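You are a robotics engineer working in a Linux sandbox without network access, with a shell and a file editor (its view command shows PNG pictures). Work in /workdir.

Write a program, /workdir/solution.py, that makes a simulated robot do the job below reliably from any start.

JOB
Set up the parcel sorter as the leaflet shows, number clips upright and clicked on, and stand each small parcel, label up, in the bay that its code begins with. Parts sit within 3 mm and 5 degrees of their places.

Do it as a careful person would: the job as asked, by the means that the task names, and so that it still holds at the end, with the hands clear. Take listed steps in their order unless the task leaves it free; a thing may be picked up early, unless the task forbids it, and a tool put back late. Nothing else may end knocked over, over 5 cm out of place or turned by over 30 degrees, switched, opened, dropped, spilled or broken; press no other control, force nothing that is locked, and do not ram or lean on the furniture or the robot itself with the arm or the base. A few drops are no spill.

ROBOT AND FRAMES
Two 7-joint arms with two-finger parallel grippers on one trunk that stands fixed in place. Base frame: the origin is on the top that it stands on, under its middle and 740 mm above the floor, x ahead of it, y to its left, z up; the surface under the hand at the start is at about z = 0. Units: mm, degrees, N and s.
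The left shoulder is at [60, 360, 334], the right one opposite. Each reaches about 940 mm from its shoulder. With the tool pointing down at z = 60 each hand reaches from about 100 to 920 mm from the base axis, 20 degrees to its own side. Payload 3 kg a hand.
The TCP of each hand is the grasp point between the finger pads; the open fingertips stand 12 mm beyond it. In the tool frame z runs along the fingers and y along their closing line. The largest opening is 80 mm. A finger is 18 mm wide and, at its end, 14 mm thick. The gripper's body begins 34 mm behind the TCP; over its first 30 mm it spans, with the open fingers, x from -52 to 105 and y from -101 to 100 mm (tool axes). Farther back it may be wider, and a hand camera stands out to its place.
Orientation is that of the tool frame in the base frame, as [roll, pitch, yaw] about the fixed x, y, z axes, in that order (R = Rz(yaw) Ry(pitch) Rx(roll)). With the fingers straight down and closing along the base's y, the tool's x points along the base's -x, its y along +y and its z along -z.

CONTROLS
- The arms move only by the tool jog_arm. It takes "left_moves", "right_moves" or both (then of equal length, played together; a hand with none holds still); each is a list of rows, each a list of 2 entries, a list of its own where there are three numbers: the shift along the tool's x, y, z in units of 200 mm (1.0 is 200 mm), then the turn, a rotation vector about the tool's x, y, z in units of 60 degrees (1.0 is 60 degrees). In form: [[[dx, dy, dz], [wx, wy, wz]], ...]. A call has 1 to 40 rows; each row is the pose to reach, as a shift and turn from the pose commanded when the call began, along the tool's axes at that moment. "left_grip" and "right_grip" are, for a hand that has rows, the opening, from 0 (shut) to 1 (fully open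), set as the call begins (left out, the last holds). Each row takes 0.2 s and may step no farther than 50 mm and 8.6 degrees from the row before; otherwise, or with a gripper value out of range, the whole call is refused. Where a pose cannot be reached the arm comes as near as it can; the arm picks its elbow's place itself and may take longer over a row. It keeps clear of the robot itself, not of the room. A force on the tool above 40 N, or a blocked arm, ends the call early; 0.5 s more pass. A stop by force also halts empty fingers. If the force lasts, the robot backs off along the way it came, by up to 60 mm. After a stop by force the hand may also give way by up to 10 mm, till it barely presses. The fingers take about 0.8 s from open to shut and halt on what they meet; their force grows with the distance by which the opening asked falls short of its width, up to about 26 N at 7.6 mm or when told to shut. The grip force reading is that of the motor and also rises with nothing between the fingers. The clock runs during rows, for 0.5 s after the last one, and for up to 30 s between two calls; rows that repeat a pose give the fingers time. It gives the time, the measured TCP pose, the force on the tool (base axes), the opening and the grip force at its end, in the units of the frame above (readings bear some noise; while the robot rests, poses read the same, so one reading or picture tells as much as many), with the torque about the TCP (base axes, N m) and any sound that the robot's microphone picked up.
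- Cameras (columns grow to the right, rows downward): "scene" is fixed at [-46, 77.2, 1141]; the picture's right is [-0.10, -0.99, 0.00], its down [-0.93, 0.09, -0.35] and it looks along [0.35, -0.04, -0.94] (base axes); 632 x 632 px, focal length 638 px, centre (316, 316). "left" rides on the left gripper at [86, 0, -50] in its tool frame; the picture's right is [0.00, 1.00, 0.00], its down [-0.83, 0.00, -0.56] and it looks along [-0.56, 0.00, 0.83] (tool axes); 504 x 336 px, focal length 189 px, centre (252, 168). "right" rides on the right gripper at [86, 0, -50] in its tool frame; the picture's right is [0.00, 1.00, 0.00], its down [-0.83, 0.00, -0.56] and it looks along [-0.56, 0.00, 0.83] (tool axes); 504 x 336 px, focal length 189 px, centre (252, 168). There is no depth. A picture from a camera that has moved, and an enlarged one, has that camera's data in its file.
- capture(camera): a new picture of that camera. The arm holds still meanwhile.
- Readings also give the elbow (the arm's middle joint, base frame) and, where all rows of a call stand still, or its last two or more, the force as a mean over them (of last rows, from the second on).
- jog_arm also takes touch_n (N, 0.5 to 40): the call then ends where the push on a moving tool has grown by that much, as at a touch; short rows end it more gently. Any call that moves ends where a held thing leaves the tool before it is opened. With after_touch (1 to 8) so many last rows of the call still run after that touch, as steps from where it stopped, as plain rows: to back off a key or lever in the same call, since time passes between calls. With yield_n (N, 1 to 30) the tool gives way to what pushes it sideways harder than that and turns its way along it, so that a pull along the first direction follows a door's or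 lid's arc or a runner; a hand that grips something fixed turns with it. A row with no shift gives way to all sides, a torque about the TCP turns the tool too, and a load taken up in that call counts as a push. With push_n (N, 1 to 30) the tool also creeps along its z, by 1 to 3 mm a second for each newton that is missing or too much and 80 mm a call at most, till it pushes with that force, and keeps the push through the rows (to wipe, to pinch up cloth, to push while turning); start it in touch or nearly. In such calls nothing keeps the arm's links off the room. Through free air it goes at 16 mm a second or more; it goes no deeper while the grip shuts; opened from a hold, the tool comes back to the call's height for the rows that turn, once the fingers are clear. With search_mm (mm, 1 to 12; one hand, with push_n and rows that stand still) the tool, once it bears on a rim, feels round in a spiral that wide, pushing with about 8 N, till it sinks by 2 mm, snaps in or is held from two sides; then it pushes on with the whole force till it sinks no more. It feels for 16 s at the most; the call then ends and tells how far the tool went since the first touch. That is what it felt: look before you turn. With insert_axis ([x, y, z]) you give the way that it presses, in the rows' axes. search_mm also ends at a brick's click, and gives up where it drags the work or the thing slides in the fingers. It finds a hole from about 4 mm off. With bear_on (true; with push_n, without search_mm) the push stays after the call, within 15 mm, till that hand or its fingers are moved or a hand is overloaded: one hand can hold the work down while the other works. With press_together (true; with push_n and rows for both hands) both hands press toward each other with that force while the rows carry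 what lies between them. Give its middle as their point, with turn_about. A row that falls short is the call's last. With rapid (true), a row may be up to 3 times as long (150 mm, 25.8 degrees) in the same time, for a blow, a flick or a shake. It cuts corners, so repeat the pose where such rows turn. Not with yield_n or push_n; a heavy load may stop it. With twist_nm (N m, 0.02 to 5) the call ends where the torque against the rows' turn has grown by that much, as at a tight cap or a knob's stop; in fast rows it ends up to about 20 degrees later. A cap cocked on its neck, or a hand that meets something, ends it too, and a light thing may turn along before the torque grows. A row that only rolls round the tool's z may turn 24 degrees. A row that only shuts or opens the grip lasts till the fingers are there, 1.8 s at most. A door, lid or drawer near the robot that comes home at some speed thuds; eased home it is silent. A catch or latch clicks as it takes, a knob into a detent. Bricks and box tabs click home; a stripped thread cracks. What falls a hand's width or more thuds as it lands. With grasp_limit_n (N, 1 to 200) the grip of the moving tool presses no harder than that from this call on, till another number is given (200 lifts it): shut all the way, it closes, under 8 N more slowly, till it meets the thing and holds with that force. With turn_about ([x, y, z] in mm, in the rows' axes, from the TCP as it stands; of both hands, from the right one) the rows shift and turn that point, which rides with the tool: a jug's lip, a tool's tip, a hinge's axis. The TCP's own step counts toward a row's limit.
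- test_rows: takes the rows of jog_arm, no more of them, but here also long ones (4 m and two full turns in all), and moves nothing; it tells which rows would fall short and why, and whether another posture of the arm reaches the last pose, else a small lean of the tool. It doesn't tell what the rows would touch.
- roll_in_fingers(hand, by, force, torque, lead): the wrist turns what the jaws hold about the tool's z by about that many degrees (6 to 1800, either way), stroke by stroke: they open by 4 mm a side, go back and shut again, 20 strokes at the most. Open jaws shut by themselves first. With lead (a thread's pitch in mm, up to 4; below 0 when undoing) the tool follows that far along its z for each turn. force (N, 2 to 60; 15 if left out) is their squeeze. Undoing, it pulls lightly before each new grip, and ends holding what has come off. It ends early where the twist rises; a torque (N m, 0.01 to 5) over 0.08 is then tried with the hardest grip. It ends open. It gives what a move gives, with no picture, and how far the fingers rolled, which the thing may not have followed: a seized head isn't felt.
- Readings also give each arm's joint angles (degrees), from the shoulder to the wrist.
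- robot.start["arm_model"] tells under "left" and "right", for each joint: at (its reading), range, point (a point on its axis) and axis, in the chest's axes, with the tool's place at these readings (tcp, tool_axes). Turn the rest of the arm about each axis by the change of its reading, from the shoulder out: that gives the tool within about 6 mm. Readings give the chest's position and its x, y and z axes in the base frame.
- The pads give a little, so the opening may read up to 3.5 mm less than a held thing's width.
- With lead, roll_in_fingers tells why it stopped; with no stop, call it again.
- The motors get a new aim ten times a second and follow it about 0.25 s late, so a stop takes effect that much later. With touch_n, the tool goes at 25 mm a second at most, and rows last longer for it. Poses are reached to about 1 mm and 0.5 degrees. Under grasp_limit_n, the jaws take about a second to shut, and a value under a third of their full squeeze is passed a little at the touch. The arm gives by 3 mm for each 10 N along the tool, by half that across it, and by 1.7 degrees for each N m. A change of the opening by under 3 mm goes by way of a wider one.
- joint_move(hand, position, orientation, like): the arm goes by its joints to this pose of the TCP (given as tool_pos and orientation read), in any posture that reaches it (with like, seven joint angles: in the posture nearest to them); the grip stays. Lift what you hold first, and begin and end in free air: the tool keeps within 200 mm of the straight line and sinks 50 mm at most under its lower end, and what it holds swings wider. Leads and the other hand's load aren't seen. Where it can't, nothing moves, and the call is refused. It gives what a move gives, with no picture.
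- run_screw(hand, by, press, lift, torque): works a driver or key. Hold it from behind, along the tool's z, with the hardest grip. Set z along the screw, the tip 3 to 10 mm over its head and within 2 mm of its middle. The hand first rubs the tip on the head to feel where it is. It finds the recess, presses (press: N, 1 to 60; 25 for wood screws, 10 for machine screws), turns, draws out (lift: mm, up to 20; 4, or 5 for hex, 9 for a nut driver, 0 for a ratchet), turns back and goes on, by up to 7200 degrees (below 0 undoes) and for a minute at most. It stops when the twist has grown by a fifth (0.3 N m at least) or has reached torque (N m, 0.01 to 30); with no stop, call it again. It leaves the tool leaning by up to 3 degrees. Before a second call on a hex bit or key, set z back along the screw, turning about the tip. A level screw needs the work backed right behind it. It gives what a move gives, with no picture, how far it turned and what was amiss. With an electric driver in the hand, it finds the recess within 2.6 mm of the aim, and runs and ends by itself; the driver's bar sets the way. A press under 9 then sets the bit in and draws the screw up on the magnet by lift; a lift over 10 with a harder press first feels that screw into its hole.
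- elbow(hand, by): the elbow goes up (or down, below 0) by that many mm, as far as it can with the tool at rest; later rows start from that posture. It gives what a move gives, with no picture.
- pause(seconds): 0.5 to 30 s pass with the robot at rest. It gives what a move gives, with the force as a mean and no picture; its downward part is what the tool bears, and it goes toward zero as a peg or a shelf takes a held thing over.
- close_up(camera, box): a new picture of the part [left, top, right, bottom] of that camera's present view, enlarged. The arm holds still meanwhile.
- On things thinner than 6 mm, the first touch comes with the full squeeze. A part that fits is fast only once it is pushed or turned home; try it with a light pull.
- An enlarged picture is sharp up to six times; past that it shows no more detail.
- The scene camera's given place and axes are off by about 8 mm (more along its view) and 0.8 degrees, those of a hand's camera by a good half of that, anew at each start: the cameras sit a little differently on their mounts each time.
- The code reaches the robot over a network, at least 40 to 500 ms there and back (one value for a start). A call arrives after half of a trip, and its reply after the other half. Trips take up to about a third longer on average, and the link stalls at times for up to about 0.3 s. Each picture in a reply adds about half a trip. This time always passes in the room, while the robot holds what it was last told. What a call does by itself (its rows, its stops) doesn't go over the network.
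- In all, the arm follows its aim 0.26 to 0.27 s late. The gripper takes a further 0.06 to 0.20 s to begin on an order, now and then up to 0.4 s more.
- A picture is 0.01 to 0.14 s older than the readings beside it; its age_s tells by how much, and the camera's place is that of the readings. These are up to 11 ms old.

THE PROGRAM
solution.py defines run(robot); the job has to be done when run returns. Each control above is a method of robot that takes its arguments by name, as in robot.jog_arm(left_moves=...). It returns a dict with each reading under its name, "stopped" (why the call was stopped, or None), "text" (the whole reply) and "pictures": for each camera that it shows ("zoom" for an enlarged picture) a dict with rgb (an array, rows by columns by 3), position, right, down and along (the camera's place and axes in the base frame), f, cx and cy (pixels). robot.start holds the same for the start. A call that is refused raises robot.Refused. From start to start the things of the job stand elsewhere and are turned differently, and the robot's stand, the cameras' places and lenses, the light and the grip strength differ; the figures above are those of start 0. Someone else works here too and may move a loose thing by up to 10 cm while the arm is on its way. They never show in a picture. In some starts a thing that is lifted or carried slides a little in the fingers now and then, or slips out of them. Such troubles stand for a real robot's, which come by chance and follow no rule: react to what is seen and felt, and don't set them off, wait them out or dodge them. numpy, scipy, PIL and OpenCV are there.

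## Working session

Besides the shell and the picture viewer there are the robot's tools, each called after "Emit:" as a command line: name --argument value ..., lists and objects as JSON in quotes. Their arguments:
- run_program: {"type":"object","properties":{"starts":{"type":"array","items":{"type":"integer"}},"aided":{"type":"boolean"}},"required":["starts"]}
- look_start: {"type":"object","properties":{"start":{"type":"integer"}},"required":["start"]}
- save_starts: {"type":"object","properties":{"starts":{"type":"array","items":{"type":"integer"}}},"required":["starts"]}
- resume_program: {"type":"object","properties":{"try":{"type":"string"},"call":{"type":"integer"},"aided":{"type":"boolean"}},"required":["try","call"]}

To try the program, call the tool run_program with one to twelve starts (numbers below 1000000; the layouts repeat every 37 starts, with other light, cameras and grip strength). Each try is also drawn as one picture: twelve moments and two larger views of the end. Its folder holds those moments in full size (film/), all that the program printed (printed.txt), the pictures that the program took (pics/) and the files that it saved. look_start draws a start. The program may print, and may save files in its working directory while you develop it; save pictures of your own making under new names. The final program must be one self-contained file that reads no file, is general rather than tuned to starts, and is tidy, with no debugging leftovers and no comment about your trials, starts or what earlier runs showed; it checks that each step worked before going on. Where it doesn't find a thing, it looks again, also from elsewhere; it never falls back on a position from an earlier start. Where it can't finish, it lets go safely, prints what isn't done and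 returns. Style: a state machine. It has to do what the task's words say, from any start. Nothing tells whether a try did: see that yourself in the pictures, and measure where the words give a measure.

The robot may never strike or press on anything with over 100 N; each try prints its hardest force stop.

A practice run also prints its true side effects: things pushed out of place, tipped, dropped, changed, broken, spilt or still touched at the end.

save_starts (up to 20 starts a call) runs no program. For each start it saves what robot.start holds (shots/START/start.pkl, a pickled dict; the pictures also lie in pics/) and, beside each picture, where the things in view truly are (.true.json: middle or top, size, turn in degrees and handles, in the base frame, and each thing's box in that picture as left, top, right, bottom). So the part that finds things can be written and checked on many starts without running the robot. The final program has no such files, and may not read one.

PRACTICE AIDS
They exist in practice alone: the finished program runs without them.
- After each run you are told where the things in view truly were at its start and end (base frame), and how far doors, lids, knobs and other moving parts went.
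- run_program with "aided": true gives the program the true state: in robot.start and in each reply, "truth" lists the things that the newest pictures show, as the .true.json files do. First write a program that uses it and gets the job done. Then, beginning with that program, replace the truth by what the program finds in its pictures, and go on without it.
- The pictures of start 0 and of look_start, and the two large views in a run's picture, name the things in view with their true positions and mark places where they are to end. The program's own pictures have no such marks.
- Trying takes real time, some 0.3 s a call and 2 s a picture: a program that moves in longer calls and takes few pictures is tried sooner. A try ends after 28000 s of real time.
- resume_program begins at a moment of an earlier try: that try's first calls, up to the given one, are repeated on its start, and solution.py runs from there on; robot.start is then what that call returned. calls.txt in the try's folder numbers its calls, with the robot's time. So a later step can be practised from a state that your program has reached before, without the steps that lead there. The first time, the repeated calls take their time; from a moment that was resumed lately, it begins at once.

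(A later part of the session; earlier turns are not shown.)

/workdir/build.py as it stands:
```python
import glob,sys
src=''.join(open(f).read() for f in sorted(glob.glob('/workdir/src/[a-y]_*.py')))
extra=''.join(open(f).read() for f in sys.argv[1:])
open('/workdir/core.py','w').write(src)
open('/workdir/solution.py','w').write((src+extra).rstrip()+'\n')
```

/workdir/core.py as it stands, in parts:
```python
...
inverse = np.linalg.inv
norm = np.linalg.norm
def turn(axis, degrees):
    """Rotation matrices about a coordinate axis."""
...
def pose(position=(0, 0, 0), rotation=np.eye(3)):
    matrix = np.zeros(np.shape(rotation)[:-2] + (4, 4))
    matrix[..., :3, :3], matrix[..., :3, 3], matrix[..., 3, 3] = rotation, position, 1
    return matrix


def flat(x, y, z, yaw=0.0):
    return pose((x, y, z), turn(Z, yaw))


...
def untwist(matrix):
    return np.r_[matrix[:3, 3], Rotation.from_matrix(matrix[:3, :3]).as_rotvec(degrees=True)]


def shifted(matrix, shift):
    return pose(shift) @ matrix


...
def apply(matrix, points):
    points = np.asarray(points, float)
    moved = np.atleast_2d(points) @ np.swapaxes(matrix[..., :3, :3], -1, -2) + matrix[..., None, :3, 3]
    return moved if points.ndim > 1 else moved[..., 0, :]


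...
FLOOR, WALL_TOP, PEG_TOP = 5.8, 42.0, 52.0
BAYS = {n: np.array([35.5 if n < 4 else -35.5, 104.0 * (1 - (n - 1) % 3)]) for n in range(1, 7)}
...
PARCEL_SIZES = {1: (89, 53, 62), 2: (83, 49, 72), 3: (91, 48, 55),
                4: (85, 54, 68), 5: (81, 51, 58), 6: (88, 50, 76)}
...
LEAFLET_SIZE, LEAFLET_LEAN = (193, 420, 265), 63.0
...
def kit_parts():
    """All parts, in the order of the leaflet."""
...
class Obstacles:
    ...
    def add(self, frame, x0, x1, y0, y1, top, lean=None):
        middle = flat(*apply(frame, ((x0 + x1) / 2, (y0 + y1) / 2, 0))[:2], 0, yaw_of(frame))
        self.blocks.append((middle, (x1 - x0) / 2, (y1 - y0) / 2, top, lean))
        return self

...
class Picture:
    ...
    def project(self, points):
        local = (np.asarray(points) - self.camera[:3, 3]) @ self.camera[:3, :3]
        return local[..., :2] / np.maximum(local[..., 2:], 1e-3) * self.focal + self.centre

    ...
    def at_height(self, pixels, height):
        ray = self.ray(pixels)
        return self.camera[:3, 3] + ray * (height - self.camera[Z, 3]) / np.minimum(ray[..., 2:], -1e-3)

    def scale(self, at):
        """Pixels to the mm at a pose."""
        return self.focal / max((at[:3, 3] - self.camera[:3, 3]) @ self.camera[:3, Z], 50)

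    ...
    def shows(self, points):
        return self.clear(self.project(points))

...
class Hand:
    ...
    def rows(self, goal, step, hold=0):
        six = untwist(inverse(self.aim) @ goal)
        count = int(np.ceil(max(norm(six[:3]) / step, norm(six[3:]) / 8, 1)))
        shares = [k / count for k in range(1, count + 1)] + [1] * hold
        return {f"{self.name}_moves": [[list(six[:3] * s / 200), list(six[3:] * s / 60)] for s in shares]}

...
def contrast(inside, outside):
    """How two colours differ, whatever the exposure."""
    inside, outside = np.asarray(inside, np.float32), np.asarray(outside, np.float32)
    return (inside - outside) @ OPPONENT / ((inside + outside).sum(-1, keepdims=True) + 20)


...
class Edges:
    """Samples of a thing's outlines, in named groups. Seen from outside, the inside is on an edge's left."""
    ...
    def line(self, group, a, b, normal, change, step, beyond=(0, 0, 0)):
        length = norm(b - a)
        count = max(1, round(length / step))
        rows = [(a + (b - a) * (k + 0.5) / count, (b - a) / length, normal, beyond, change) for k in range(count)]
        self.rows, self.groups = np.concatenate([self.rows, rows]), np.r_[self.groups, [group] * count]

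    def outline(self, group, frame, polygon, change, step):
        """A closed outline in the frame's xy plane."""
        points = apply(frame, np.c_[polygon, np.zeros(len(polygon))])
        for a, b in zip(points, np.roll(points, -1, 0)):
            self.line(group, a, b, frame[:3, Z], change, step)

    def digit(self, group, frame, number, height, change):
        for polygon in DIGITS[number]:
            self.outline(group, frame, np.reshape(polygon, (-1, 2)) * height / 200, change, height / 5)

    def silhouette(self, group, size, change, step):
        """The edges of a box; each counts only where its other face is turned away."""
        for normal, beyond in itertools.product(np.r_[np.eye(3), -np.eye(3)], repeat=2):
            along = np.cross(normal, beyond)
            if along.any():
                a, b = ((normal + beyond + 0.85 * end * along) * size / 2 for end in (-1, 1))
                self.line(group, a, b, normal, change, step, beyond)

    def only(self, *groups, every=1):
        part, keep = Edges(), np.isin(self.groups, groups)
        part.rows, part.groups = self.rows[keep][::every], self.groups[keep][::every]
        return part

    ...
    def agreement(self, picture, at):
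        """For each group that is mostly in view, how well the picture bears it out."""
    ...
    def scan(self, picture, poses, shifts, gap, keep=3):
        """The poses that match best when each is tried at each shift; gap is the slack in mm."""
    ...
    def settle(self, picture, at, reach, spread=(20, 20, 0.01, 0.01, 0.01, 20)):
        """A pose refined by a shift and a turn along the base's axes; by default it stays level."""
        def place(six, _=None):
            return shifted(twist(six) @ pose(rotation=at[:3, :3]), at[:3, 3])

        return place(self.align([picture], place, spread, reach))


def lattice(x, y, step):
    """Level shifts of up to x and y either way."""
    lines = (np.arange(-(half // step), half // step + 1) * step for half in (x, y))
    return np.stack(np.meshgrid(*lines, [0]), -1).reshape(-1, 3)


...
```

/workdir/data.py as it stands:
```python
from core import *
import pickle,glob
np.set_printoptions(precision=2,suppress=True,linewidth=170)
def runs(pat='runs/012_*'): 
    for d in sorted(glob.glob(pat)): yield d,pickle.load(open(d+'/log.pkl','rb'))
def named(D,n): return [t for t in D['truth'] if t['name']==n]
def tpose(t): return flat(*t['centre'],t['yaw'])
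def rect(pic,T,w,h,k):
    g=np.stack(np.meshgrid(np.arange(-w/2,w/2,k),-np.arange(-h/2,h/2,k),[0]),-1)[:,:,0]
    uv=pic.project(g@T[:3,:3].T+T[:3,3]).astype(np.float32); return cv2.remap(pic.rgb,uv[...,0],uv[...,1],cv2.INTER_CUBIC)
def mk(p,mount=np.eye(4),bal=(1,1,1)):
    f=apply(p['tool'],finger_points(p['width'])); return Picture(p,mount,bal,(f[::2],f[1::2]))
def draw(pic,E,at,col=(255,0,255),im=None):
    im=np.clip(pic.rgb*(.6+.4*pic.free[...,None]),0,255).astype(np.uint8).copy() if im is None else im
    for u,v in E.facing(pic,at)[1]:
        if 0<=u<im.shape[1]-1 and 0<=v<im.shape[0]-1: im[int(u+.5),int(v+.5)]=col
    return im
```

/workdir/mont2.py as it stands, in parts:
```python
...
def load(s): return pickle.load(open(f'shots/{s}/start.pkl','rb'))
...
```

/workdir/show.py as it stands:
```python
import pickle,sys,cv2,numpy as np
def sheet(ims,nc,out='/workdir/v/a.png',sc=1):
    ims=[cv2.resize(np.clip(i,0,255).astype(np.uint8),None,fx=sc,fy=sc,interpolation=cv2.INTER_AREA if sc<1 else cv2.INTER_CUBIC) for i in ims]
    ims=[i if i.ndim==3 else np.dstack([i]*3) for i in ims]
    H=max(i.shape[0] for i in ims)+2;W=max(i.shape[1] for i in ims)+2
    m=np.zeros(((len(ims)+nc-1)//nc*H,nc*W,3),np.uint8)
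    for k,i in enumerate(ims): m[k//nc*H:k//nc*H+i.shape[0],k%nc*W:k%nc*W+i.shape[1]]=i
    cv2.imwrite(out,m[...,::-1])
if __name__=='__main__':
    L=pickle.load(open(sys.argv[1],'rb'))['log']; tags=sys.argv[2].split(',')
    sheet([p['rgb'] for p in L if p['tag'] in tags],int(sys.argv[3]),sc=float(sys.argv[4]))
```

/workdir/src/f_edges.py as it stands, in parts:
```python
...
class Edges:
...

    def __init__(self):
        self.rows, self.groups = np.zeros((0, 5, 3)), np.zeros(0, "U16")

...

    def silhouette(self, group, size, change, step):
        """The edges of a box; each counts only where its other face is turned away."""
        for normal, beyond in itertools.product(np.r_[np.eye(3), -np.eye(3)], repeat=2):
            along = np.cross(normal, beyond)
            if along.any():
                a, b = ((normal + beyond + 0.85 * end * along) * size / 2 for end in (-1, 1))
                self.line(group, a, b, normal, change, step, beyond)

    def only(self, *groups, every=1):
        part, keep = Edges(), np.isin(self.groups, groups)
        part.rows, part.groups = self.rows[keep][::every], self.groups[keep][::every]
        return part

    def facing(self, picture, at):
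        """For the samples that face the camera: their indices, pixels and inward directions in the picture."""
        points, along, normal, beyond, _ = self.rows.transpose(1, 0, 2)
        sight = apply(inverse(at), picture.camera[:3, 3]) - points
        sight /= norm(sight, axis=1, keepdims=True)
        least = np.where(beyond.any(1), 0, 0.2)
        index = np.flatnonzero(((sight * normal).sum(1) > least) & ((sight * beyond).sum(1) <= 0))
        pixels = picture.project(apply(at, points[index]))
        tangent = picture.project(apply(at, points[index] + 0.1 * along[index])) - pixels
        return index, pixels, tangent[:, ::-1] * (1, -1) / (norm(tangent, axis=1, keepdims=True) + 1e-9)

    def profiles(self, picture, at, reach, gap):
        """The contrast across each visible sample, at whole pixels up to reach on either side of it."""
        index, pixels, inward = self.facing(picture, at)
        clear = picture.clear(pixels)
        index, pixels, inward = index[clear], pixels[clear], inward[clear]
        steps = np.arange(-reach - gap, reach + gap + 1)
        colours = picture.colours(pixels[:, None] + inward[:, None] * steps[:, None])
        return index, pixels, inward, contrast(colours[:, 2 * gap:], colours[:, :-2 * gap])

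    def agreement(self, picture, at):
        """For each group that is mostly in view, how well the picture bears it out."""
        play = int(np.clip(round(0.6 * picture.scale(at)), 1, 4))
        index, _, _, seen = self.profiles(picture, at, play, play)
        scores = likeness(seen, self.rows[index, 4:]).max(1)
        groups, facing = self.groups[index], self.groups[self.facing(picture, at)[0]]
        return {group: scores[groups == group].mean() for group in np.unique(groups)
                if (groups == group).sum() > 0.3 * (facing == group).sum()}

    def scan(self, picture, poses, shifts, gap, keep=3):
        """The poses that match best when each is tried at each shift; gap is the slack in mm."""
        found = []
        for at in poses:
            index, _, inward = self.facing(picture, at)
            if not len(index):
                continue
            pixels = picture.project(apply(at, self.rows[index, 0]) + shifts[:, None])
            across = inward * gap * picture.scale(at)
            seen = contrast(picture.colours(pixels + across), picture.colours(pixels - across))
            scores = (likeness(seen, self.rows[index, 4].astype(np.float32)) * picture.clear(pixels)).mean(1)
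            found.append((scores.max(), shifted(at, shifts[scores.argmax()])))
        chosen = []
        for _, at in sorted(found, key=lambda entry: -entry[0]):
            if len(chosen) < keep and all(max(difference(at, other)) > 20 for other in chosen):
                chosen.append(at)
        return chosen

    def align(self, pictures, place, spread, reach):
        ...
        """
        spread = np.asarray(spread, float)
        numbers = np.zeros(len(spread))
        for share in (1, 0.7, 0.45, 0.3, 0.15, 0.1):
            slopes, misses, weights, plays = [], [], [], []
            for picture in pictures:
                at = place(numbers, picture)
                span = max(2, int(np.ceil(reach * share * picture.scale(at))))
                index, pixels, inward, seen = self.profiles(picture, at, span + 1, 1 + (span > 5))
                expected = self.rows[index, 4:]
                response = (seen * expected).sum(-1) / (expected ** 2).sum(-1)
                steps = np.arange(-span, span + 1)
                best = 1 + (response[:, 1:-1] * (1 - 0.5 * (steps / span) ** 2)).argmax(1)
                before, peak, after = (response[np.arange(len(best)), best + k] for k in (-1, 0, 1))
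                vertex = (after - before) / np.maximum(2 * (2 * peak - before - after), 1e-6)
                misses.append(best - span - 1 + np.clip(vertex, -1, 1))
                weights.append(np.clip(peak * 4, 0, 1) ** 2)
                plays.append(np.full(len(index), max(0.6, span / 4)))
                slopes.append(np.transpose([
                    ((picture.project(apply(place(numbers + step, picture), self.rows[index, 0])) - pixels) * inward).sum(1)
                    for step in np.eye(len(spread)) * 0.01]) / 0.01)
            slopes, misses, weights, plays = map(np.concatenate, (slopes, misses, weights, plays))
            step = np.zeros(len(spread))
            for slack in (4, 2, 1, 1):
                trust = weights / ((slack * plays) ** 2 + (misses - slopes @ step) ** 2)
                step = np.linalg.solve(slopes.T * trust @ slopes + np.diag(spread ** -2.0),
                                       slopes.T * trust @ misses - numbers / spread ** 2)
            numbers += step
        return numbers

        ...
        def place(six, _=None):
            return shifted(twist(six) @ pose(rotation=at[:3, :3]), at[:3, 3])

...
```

View /workdir/v/a.png

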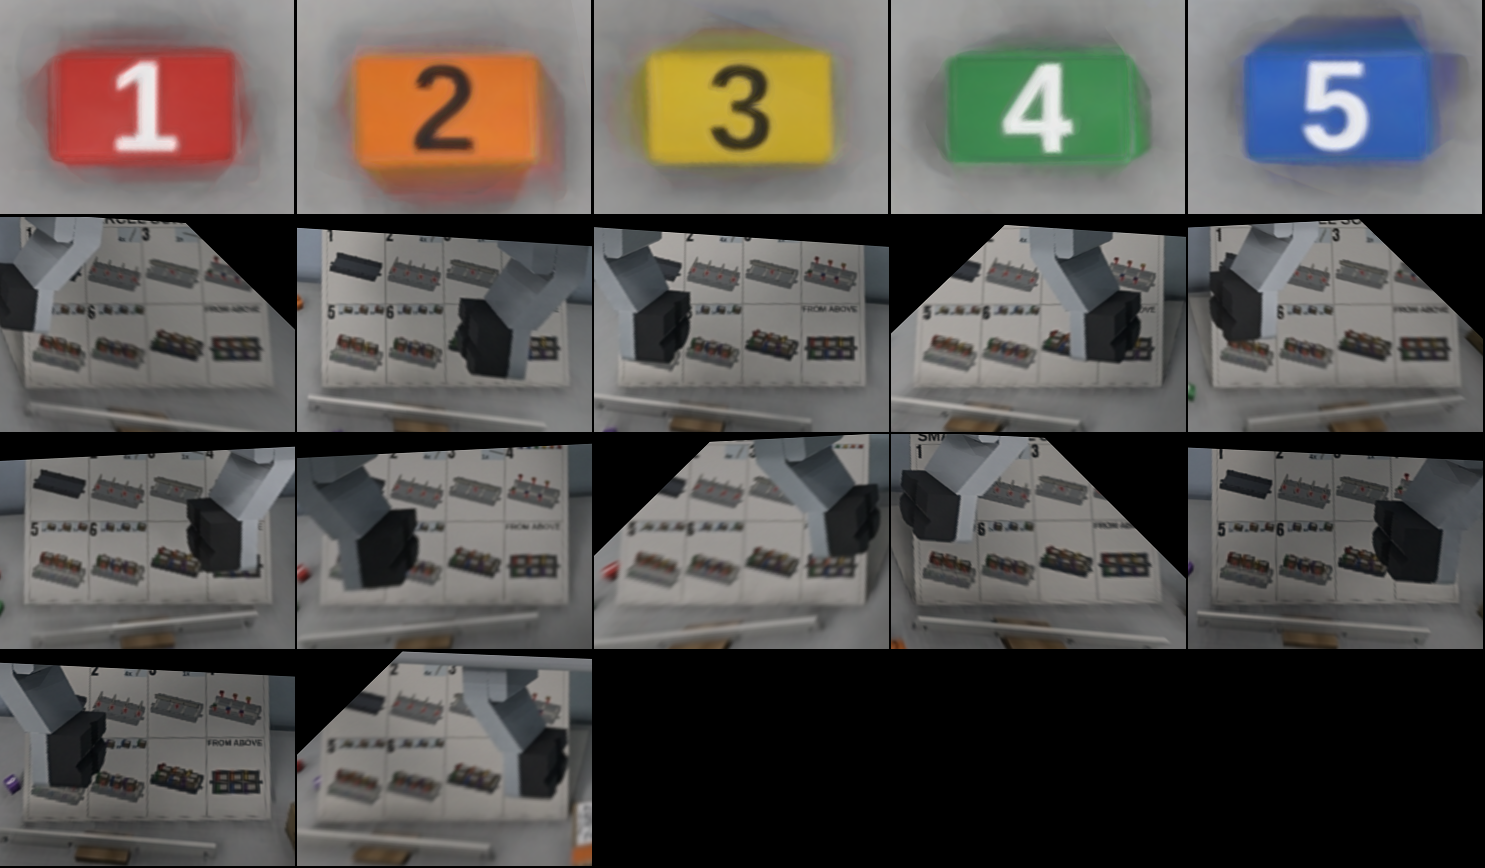

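```bash
cd /workdir && cat >> src/g_looks.py <<'EOF'

# Colours, at an exposure that shows the bench as BENCH.
BENCH, WHITE, INK, CARD, PAPER = (135, 135, 135), (232, 232, 235), (50, 48, 45), (135, 112, 68), (165, 160, 152)
COLOURS = {1: (185, 50, 48), 2: (215, 108, 35), 3: (205, 173, 35), 4: (50, 133, 70), 5: (45, 90, 178), 6: (108, 60, 155)}
SURE = 0.62  # the least agreement at which a thing counts as seen

# The turns that lay a box on each of its faces, upright first, and those that leave its shape as it is.
RESTS = [np.eye(3), turn(X, 90), turn(X, -90), turn(Y, 90), turn(Y, -90), turn(X, 180)]
FLIPS = [pose(rotation=rotation) for rotation in (np.eye(3), turn(Z, 180), turn(X, 180), turn(Y, 180))]


def rectangle(x0, x1, y0, y1):
    return [(x0, y0), (x1, y0), (x1, y1), (x0, y1)]


def tray_edges():
    edges = Edges()
    for number, (x, y) in BAYS.items():
        edges.digit(str(number), flat(x, y + np.sign(y), FLOOR, -90), number, 36.7, contrast(BENCH, INK) * 0.8)
    return edges


def leaflet_edges():
    edges, (_, width, height) = Edges(), LEAFLET_SIZE
    sheet = rectangle(0, height / np.sin(np.radians(LEAFLET_LEAN)), -width / 2, width / 2)
    edges.outline("sheet", pose(rotation=turn(Y, -LEAFLET_LEAN)), sheet, contrast(PAPER, BENCH), 10)
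    return edges


@lru_cache(None)
def part_edges(part):
    edges, (length, width, height) = Edges(), part.size
    top = pose((0, 0, height / 2))
    if part.kind == "clip":
        colour = COLOURS[part.number]
        edges.silhouette("shape", part.size - 0.4, contrast(np.multiply(colour, 0.8), BENCH), 2)
        edges.digit("digit", top, part.number, 13.2, contrast(INK if part.number in (2, 3) else WHITE, colour))
    elif part.kind == "parcel":
        edges.silhouette("shape", part.size - 1.5, contrast(np.multiply(CARD, 0.7), BENCH), 6)
        edges.outline("label", top, rectangle(-17, 39, -18, 18), contrast(WHITE, CARD), 4)
        edges.digit("digit", top @ pose((-8.6, 1.5, 0)), part.number, 13.2, contrast(INK, WHITE))
        for quarter, (x, way) in itertools.product(range(4), ((4, -1), (21.5, 1))):
            face = turn(X, 90 * quarter)
            _, across, out = np.abs(face.T @ part.size) / 2
            a, b = (face @ (x - length / 2, end * way * (across - 3), out) for end in (-1, 1))
            edges.line("band", a, b, face[:, Z], contrast(COLOURS[part.number], CARD), 5)
    else:
        spans = [(-length / 2, -3.1), (3.1, length / 2)] if part.kind == "short divider" else [(-length / 2, length / 2)]
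        change = contrast(WHITE, np.add(WHITE, BENCH) / 2)
        for x0, x1 in spans:
            ring = apply(top, np.c_[rectangle(x0, x1, -width / 2, width / 2), np.zeros(4)])
            for a, b, group, step in zip(ring, np.roll(ring, -1, 0), ("rim", "ends") * 2, (4, 0.8) * 2):
                edges.line(group, a + (b - a) * 0.15 * (step < 1), b - (b - a) * 0.15 * (step < 1), top[:3, Z], change, step)
    return edges


def resting(part, rotation, x, y, level=0.0):
    return pose((x, y, level + np.abs(rotation[Z]) @ part.size / 2), rotation)


def belief(part, pictures, at):
    """How well pictures bear out that the part is at this pose."""
    agreements = [part_edges(part).agreement(picture, at) for picture in pictures]
    best = {group: max(a.get(group, -1) for a in agreements) for a in agreements for group in a}
    scores = list(best.values())
    return (np.mean(scores) + min(scores)) / 2 if scores else 0.0


def colour_spots(picture, number):
    """Middles and areas (in pixels) of the patches that have the colour of a number."""
    hue, saturation, value = np.moveaxis(cv2.cvtColor(picture.rgb, cv2.COLOR_RGB2HSV), -1, 0)
    own_hue, own_saturation, _ = cv2.cvtColor(np.float32([[COLOURS[number]]]), cv2.COLOR_RGB2HSV)[0, 0]
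    warm = number in (2, 3)  # these two are near the colour of cardboard and wood
    mask = (np.abs((hue - own_hue + 180) % 360 - 180) < (7.5 if warm else 18)) & (value > 25) & (picture.free > 0)
    mask &= saturation > own_saturation * (0.7 if warm else 0.5)
    _, _, stats, middles = cv2.connectedComponentsWithStats(cv2.dilate(mask.astype(np.uint8), np.ones((3, 3))))
    return list(zip(middles[1:], stats[1:, cv2.CC_STAT_AREA]))


def recognise(part, picture, spot, rests=RESTS[:1], level=0.0):
    """The likeliest pose of a clip or parcel whose colour shows at a pixel, and the belief in it."""
    edges, parcel = part_edges(part), part.kind == "parcel"
    coarse = edges.only("shape", "label", "band", every=2)
    gap, slack, yaws = (3, 24, range(0, 360, 8)) if parcel else (2, 10, range(0, 180, 12))
    mark = np.array([13 - part.size[X] / 2 if parcel else 0, 0, 0])
    found = []
    for rest in rests:
        poses = []
        for rotation in turn(Z, yaws) @ rest:
            at = resting(part, rotation, 0, 0, level)
            middle = picture.at_height(spot, level + (at[Z, 3] - level) * 1.6) - rotation @ mark
            poses.append(shifted(at, middle * (1, 1, 0)))
        for at in coarse.scan(picture, poses, lattice(slack, slack, gap), gap, keep=2):
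            at = coarse.settle(picture, at, 2 * gap)
            at = max((at @ flip for flip in FLIPS[:1 if parcel else 2]), key=lambda at: belief(part, [picture], at))
            at = edges.settle(picture, at, gap / 2)
            found.append((at, belief(part, [picture], at)))
    return max(found, key=lambda entry: entry[1], default=(None, 0.0))


EOF
python build.py; cat > t.py <<'EOF'
from data import *
from show import sheet
import time
out=pickle.load(open('mounts.pkl','rb'))
parts={(p.kind,p.number):p for p in kit_parts()}
bad=[];res=[]
for d,D in runs():
    for q in D['log']:
        if q['tag']!='zoom': continue
        p=mk(q,out[d][q['hand']],out[d][q['hand']+'b'])
        T=[('clip',n+1,t) for n,t in enumerate(named(D,'number clip'))]+[('parcel',[k for k,s in PARCEL_SIZES.items() if s[0]==t['size'][0]][0],t) for t in named(D,'small parcel')]
        kind,n,t=min(T,key=lambda a:norm(p.project(a[2]['centre'])-(252,168)))
        S=colour_spots(p,n); c=p.project(t['centre'])
        S=[s for s in S if norm(s[0]-c)<(40 if kind=='clip' else 170)]
        if not S: print(d,kind,n,'no spot'); bad.append(p.rgb); continue
        t0=time.time()
        part=parts[kind,n]; at,b=recognise(part,p,max(S,key=lambda s:s[1])[0])
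        e=untwist(inverse(tpose(t))@at); res.append([kind=='clip',n,*e[[0,1,5]],b,time.time()-t0])
        if b<.75 or norm(e[:2])>2.2 or abs(e[5])>2.5:
            print(d[-3:],kind,n,e,round(b,2),{k:round(float(v),2) for k,v in part_edges(part).agreement(p,at).items()}); bad.append(draw(p,part_edges(part),at))
res=np.array(res)
for k in(0,1): r=res[res[:,0]==k]; print(k,len(r),np.median(r,0),r.std(0),np.percentile(r[:,5],[0,10,50]))
sheet(bad[:12],3)
EOF
python t.py
```

```text
111 clip 1 [-0.35  0.48 -0.    0.    0.   -4.17] 0.79 {np.str_('digit'): 0.95, np.str_('shape'): 0.74}
111 clip 3 [-0.41 -0.36 -0.   -0.    0.    4.63] 0.77 {np.str_('digit'): 0.94, np.str_('shape'): 0.71}
111 clip 4 [ 0.53 -0.02 -0.   -0.    0.    3.13] 0.84 {np.str_('digit'): 0.94, np.str_('shape'): 0.8}
111 parcel 5 [-0.81  0.33  0.   -0.    0.    0.16] 0.63 {np.str_('band'): 0.86, np.str_('digit'): 0.98, np.str_('label'): 0.89, np.str_('shape'): 0.47}Traceback (most recent call last):
  File "/workdir/t.py", line 20, in <module>
    print(d[-3:],kind,n,e,round(b,2),{k:round(float(v),2) for k,v in part_edges(part).agreement(p,at).items()}); bad.append(draw(p,part_edges(part),at))
                                                                                                                            ~~~~^^^^^^^^^^^^^^^^^^^^^^^
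  File "/workdir/data.py", line 16, in draw
    if 0<=u<im.shape[1]-1 and 0<=v<im.shape[0]-1: im[int(u+.5),int(v+.5)]=col
                                                  ~~^^^^^^^^^^^^^^^^^^^^^
IndexError: index 349 is out of bounds for axis 0 with size 336
```

View /workdir/v/a.png

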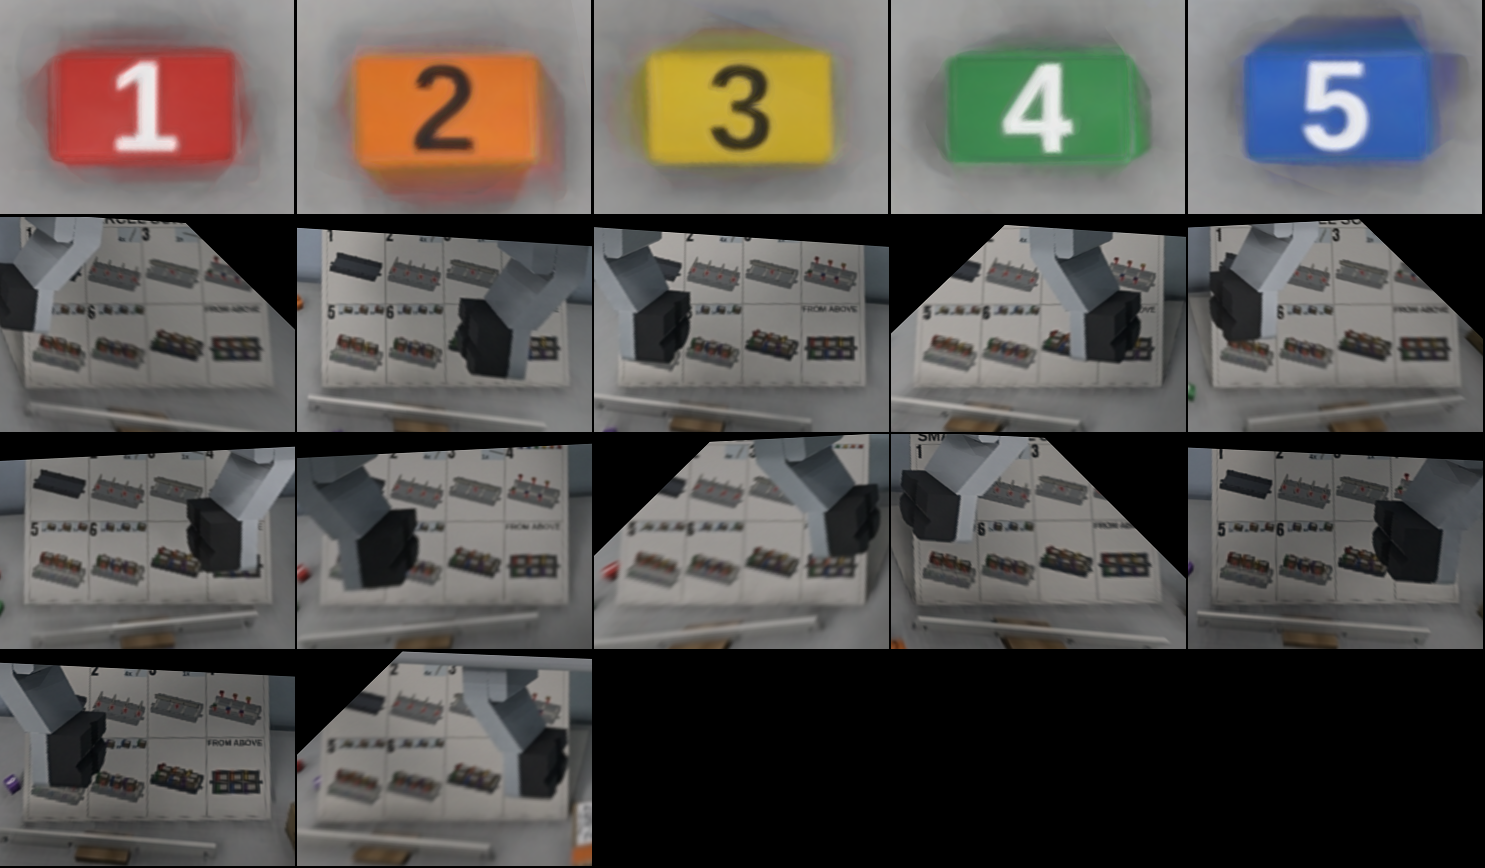

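```bash
cd /workdir && sed -i 's/im\[int(u+.5),int(v+.5)\]/im[int(v+.5),int(u+.5)]/' data.py && sed -i 's/{k:round/{str(k):round/' t.py && python t.py | tail -40
```

```text
117 parcel 2 [-0.34  0.86  0.   -0.    0.   -0.3 ] 0.75 {'band': 0.87, 'digit': 1.0, 'label': 0.91, 'shape': 0.64}
118 clip 2 [ 0.14 -0.23 -0.    0.    0.   -3.38] 0.73 {'digit': 0.94, 'shape': 0.66}
118 clip 3 [-0.07 -0.24 -0.    0.   -0.    2.81] 0.88 {'digit': 0.95, 'shape': 0.86}
118 clip 5 [ 0.61 -0.23 -0.   -0.   -0.    2.51] 0.87 {'digit': 0.97, 'shape': 0.84}
118 clip 4 [ 0.15 -0.49 -0.   -0.   -0.    3.74] 0.66 {'digit': 0.92, 'shape': 0.58}
118 parcel 2 [-0.65  0.35  0.    0.    0.    1.04] 0.72 {'band': 0.86, 'digit': 0.99, 'label': 0.91, 'shape': 0.6}
118 parcel 5 [ 0.44 -0.22  0.   -0.   -0.    0.07] 0.55 {'band': 0.81, 'digit': 1.0, 'label': 0.92, 'shape': 0.34}
118 parcel 4 [ 0.48  0.54  0.   -0.    0.   -0.46] 0.66 {'band': 0.76, 'digit': 1.0, 'label': 0.93, 'shape': 0.52}
118 parcel 6 [-0.32 -0.29  0.    0.   -0.    0.24] 0.5 {'band': 0.73, 'digit': 1.0, 'label': 0.84, 'shape': 0.29}
119 clip 1 [-0.63 -0.12 -0.    0.   -0.    3.62] 0.8 {'digit': 0.96, 'shape': 0.75}
119 clip 2 [-0.76 -0.01 -0.    0.    0.    3.59] 0.77 {'digit': 0.97, 'shape': 0.71}
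119 clip 3 [ 0.79 -0.61 -0.   -0.    0.    3.34] 0.79 {'digit': 0.96, 'shape': 0.73}
119 parcel 4 [ 0.54 -0.22  0.    0.   -0.    0.32] 0.65 {'band': 0.96, 'digit': 0.99, 'label': 0.85, 'shape': 0.48}
119 parcel 5 [-0.64  0.83  0.   -0.    0.   -0.38] 0.65 {'band': 0.97, 'digit': 0.99, 'label': 0.87, 'shape': 0.48}
119 parcel 1 [-0.18 -0.55  0.   -0.   -0.   -0.66] 0.65 {'band': 0.83, 'digit': 0.98, 'label': 0.98, 'shape': 0.48}
119 parcel 6 [ 0.02 -0.87  0.   -0.    0.    0.62] 0.65 {'band': 0.58, 'digit': 0.99, 'label': 0.83, 'shape': 0.56}
120 parcel 1 [-0.25  0.14  0.    0.   -0.    0.98] 0.68 {'band': 0.82, 'digit': 0.99, 'label': 0.98, 'shape': 0.54}
120 parcel 3 [ 0.2  -0.45 -0.5   0.   -0.   -0.12] 0.59 {'band': 0.67, 'digit': 1.0, 'label': 0.78, 'shape': 0.46}
120 parcel 4 [ 1.32  0.23  0.    0.   -0.    0.33] 0.64 {'band': 0.91, 'digit': 1.0, 'label': 0.91, 'shape': 0.46}
120 parcel 5 [ 0.19 -0.44  0.   -0.    0.   -0.32] 0.51 {'band': 0.86, 'digit': 1.0, 'label': 0.9, 'shape': 0.27}
121 clip 2 [ 0.78 -0.32 -0.    0.    0.   -2.82] 0.76 {'digit': 0.98, 'shape': 0.69}
121 clip 3 [ 0.48  0.31 -0.   -0.   -0.   -2.6 ] 0.79 {'digit': 0.97, 'shape': 0.73}
121 clip 4 [-0.05 -0.55 -0.    0.   -0.    0.4 ] 0.74 {'digit': 0.89, 'shape': 0.69}
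121 parcel 4 [0.56 1.02 0.   0.   0.   1.23] 0.73 {'band': 0.9, 'digit': 0.99, 'label': 0.9, 'shape': 0.61}
121 parcel 5 [0.07 0.81 0.   0.   0.   0.38] 0.67 {'band': 0.73, 'digit': 0.99, 'label': 0.86, 'shape': 0.55}
121 parcel 2 [ 0.3   0.29  0.    0.   -0.   -0.26] 0.7 {'band': 0.75, 'digit': 0.97, 'label': 0.88, 'shape': 0.6}
121 parcel 6 [-0.28 -0.34  0.    0.   -0.    0.35] 0.51 {'band': 0.65, 'digit': 0.99, 'label': 0.54, 'shape': 0.38}
122 clip 1 [ 0.01  0.66 -0.   -0.    0.   -3.64] 0.72 {'digit': 0.84, 'shape': 0.68}
122 clip 2 [ 0.29 -0.66 -0.    0.   -0.   -2.84] 0.7 {'digit': 0.78, 'shape': 0.68}
122 clip 4 [ 0.53 -0.41 -0.    0.    0.   -1.45] 0.71 {'digit': 0.86, 'shape': 0.66}
122 clip 5 [ 0.54  0.58 -0.   -0.    0.    5.28] 0.74 {'digit': 0.93, 'shape': 0.67}
122 clip 3 [   2.02    2.27   -0.      0.      0.   -169.2 ] 0.16 {'digit': 0.07, 'shape': 0.42}
122 parcel 1 [-0.4   0.96  0.    0.   -0.   -0.21] 0.69 {'band': 0.82, 'digit': 1.0, 'label': 0.96, 'shape': 0.55}
122 parcel 3 [ 1.19  0.69 -0.5   0.   -0.   -0.67] 0.59 {'band': 0.89, 'digit': 1.0, 'label': 0.78, 'shape': 0.41}
122 parcel 4 [ 0.06 -0.57  0.   -0.    0.    0.62] 0.66 {'band': 0.64, 'digit': 1.0, 'label': 0.94, 'shape': 0.54}
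122 parcel 2 [-0.63  0.07  0.    0.    0.    0.35] 0.63 {'band': 0.91, 'digit': 1.0, 'label': 0.91, 'shape': 0.44}
122 parcel 5 [-0.25  1.34  0.    0.    0.    0.04] 0.66 {'band': 0.71, 'digit': 1.0, 'label': 0.87, 'shape': 0.55}
122 parcel 6 [ 0.23 -1.01  0.    0.    0.    0.08] 0.49 {'band': 0.52, 'digit': 1.0, 'label': 0.91, 'shape': 0.31}
0 72 [0.   3.5  0.02 0.13 0.08 0.66 0.5 ] [0.   1.71 0.57 0.6  0.46 0.1  0.05] [0.49 0.55 0.66]
1 60 [ 1.    3.   -0.02 -0.04 -0.12  0.78  0.09] [ 0.    1.41  0.51  0.49 38.66  0.11  0.01] [0.16 0.67 0.78]
```

View /workdir/v/a.png

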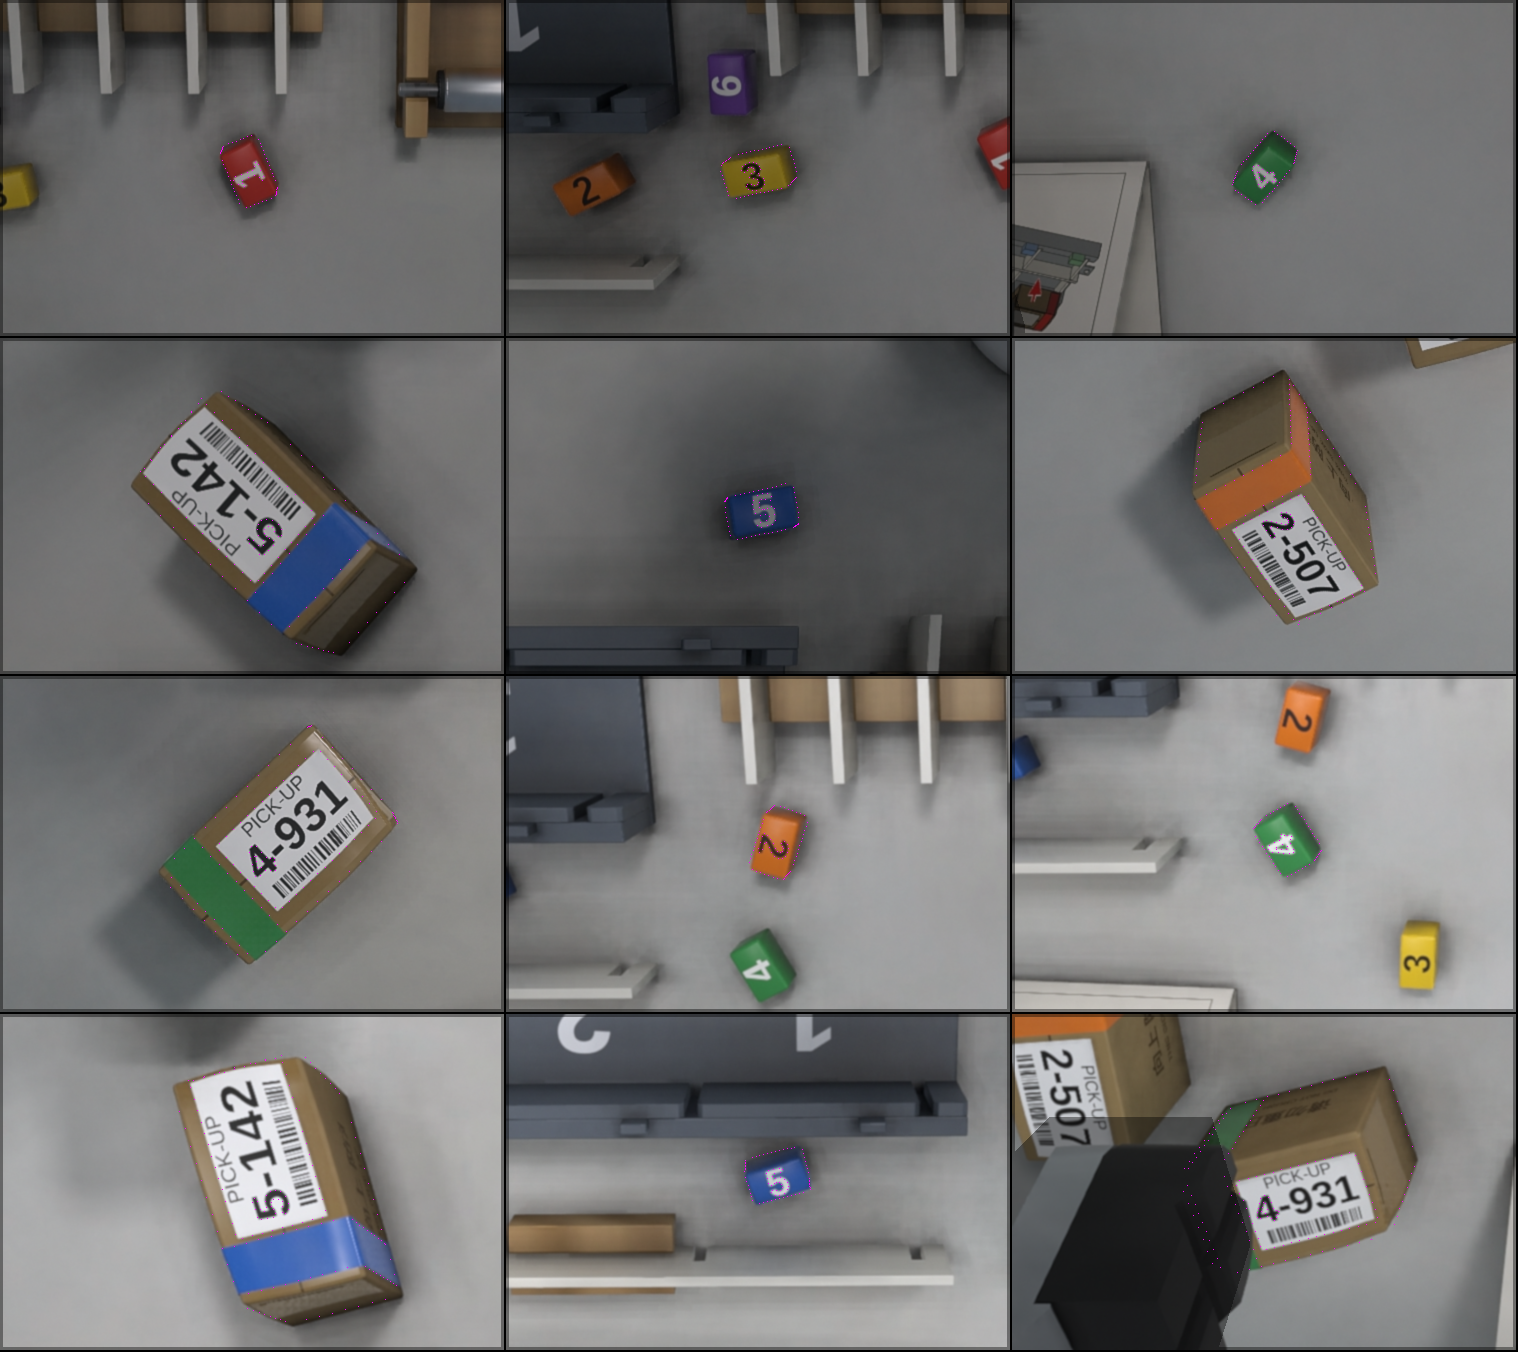

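```bash
cd /workdir && python - <<'EOF'
s=open('src/f_edges.py').read()
s=s.replace('''    def silhouette(self, group, size, change, step):
        """The edges of a box; each counts only where its other face is turned away."""
        for normal, beyond in itertools.product(np.r_[np.eye(3), -np.eye(3)], repeat=2):
            along = np.cross(normal, beyond)
            if along.any():
                a, b = ((normal + beyond + 0.85 * end * along) * size / 2 for end in (-1, 1))
                self.line(group, a, b, normal, change, step, beyond)
''','''    def silhouette(self, group, size, rounding, change, step):
        """The rounded edges of a box; each counts only where its other face is turned away."""
        for normal, beyond in itertools.product(np.r_[np.eye(3), -np.eye(3)], repeat=2):
            along = np.cross(normal, beyond)
            if along.any():
                a, b = ((normal + beyond + end * along) * (size / 2 - rounding) for end in (-1, 1))
                self.line(group, a, b, normal, change, step, beyond * rounding)
''')
s=s.replace('''        pixels = picture.project(apply(at, points[index]))
        tangent = picture.project(apply(at, points[index] + 0.1 * along[index])) - pixels
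        return index, pixels, tangent[:, ::-1] * (1, -1) / (norm(tangent, axis=1, keepdims=True) + 1e-9)
''','''        outward = np.cross(along, sight)
        points = points + outward * (norm(beyond, axis=1) / (norm(outward, axis=1) + 1e-9))[:, None]
        pixels = picture.project(apply(at, points[index]))
        tangent = picture.project(apply(at, points[index] + 0.1 * along[index])) - pixels
        return index, points[index], tangent[:, ::-1] * (1, -1) / (norm(tangent, axis=1, keepdims=True) + 1e-9)
''').replace("their indices, pixels and inward","their indices, points and inward")
s=s.replace('''        index, pixels, inward = self.facing(picture, at)
        clear = picture.clear(pixels)
        index, pixels, inward = index[clear], pixels[clear], inward[clear]
        steps = np.arange(-reach - gap, reach + gap + 1)
        colours = picture.colours(pixels[:, None] + inward[:, None] * steps[:, None])
        return index, pixels, inward, contrast(''','''        samples = self.facing(picture, at)
        index, points, inward = (column[picture.shows(apply(at, samples[1]))] for column in samples)
        steps = np.arange(-reach - gap, reach + gap + 1)
        colours = picture.colours(picture.project(apply(at, points))[:, None] + inward[:, None] * steps[:, None])
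        return index, points, inward, contrast(''')
s=s.replace('''        play = int(np.clip(round(0.6 * picture.scale(at)), 1, 4))
        index, _, _, seen = self.profiles(picture, at, play, play)
''','''        play, gap = (int(np.clip(round(mm * picture.scale(at)), 1, 8)) for mm in (self.play, 1))
        index, _, _, seen = self.profiles(picture, at, play, gap)
''')
s=s.replace('''    def __init__(self):
        self.rows,''','''    def __init__(self, play=0.6):
        self.play = play  # how far the real outlines may stray from these
        self.rows,''')
s=s.replace("part, keep = Edges(), ","part, keep = Edges(self.play), ")
s=s.replace('''            index, _, inward = self.facing(picture, at)
            if not''','''            index, points, inward = self.facing(picture, at)
            if not''').replace("apply(at, self.rows[index, 0]) + shifts","apply(at, points) + shifts")
s=s.replace("index, pixels, inward, seen = self.profiles(picture, at, span + 1, 1 + (span > 5))","index, points, inward, seen = self.profiles(picture, at, span + 1, 1 + (picture.scale(at) > 1.5))")
s=s.replace('''                slopes.append(np.transpose([
                    ((picture.project(apply(place(numbers + step, picture), self.rows[index, 0])) - pixels) * inward).sum(1)
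                    for step in np.eye(len(spread)) * 0.01]) / 0.01)
''','''                nudged = np.array([place(numbers + step, picture) for step in np.eye(len(spread)) * 0.01])
                moves = picture.project(apply(nudged, points)) - picture.project(apply(at, points))
                slopes.append((moves * inward).sum(-1).T / 0.01)
''')
open('src/f_edges.py','w').write(s)
s=open('src/g_looks.py').read()
s=s.replace('edges, (length, width, height) = Edges(), part.size','edges, (length, width, height) = Edges(1.8 if part.kind == "parcel" else 0.6), part.size')
s=s.replace('part.size - 0.4, contrast','part.size, 2, contrast').replace('part.size - 1.5, contrast','part.size, 3, contrast')
s=s.replace("at = edges.settle(picture, at, gap / 2)","at = edges.settle(picture, at, gap)")
open('src/g_looks.py','w').write(s)
s=open('data.py').read().replace("for u,v in E.facing(pic,at)[1]:","for u,v in pic.project(apply(at,E.facing(pic,at)[1])):")
open('data.py','w').write(s)
EOF
python build.py; python t.py | tail -40
```

```text
113 clip 1 [-0.47 -0.34 -0.    0.   -0.    3.22] 0.89 {'digit': 0.99, 'shape': 0.85}
113 clip 5 [ 0.12  0.18 -0.   -0.    0.    3.37] 0.91 {'digit': 0.98, 'shape': 0.88}
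114 parcel 6 [-0.93 -0.68  0.   -0.    0.    0.25] 0.74 {'band': 0.63, 'digit': 1.0, 'label': 0.95, 'shape': 0.8}
122 clip 3 [   0.21    0.58   -0.      0.      0.   -178.6 ] 0.77 {'digit': 0.75, 'shape': 0.85}
0 72 [0.   3.5  0.07 0.14 0.07 0.9  0.87] [0.   1.71 0.55 0.59 0.43 0.05 0.41] [0.74 0.82 0.9 ]
1 60 [ 1.    3.    0.   -0.03  0.19  0.93  0.16] [ 0.    1.41  0.37  0.36 22.93  0.05  0.1 ] [0.75 0.86 0.93]
```

```bash
cd /workdir && python - <<'EOF'
s=open('src/g_looks.py').read()
s=s.replace('''            at = max((at @ flip for flip in FLIPS[:1 if parcel else 2]), key=lambda at: belief(part, [picture], at))
            at = edges.settle(picture, at, gap)
            found.append((at, belief(part, [picture], at)))
''','''            for flip in FLIPS[:1 if parcel else 2]:
                fitted = edges.settle(picture, at @ flip, gap)
                found.append((fitted, belief(part, [picture], fitted)))
''')
open('src/g_looks.py','w').write(s)
EOF
python build.py; sed -i 's/abs(e\[5\])>2.5/abs(e[5])>1.6/; s/bad.append(draw(p,part_edges(part),at))/bad.append(cv2.resize(draw(p,part_edges(part),at)[108:228,162:342],None,fx=2.8,fy=2.8,interpolation=0))/' t.py;  python t.py | tail -40
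```

```text
111 clip 1 [-0.42  0.33 -0.    0.    0.   -1.65] 0.96 {'digit': 0.99, 'shape': 0.95}
111 clip 3 [-0.46 -0.42 -0.   -0.    0.    2.33] 0.93 {'digit': 0.98, 'shape': 0.91}
113 clip 1 [-0.47 -0.34 -0.    0.   -0.    3.22] 0.89 {'digit': 0.99, 'shape': 0.85}
113 clip 4 [-0.42  0.3  -0.   -0.   -0.   -2.07] 0.91 {'digit': 0.9, 'shape': 0.93}
113 clip 5 [ 0.12  0.18 -0.   -0.    0.    3.37] 0.91 {'digit': 0.98, 'shape': 0.88}
114 clip 1 [-0.01  0.59 -0.    0.   -0.    1.74] 0.96 {'digit': 0.99, 'shape': 0.95}
114 parcel 6 [-0.93 -0.68  0.   -0.    0.    0.25] 0.74 {'band': 0.63, 'digit': 1.0, 'label': 0.95, 'shape': 0.8}
116 clip 3 [ 0.14 -0.13 -0.   -0.   -0.   -1.84] 0.96 {'digit': 0.99, 'shape': 0.95}
118 clip 3 [-0.18 -0.32 -0.    0.    0.    1.8 ] 0.98 {'digit': 0.98, 'shape': 0.99}
121 clip 1 [-0.25 -0.53 -0.   -0.    0.    1.86] 0.97 {'digit': 0.98, 'shape': 0.97}
122 clip 5 [ 0.55  0.47 -0.   -0.    0.    1.87] 0.94 {'digit': 0.99, 'shape': 0.93}
0 72 [0.   3.5  0.07 0.14 0.07 0.9  0.87] [0.   1.71 0.55 0.59 0.43 0.05 0.29] [0.74 0.82 0.9 ]
1 60 [ 1.    3.    0.   -0.03  0.28  0.93  0.22] [0.   1.41 0.38 0.36 1.17 0.05 0.09] [0.75 0.87 0.93]
```

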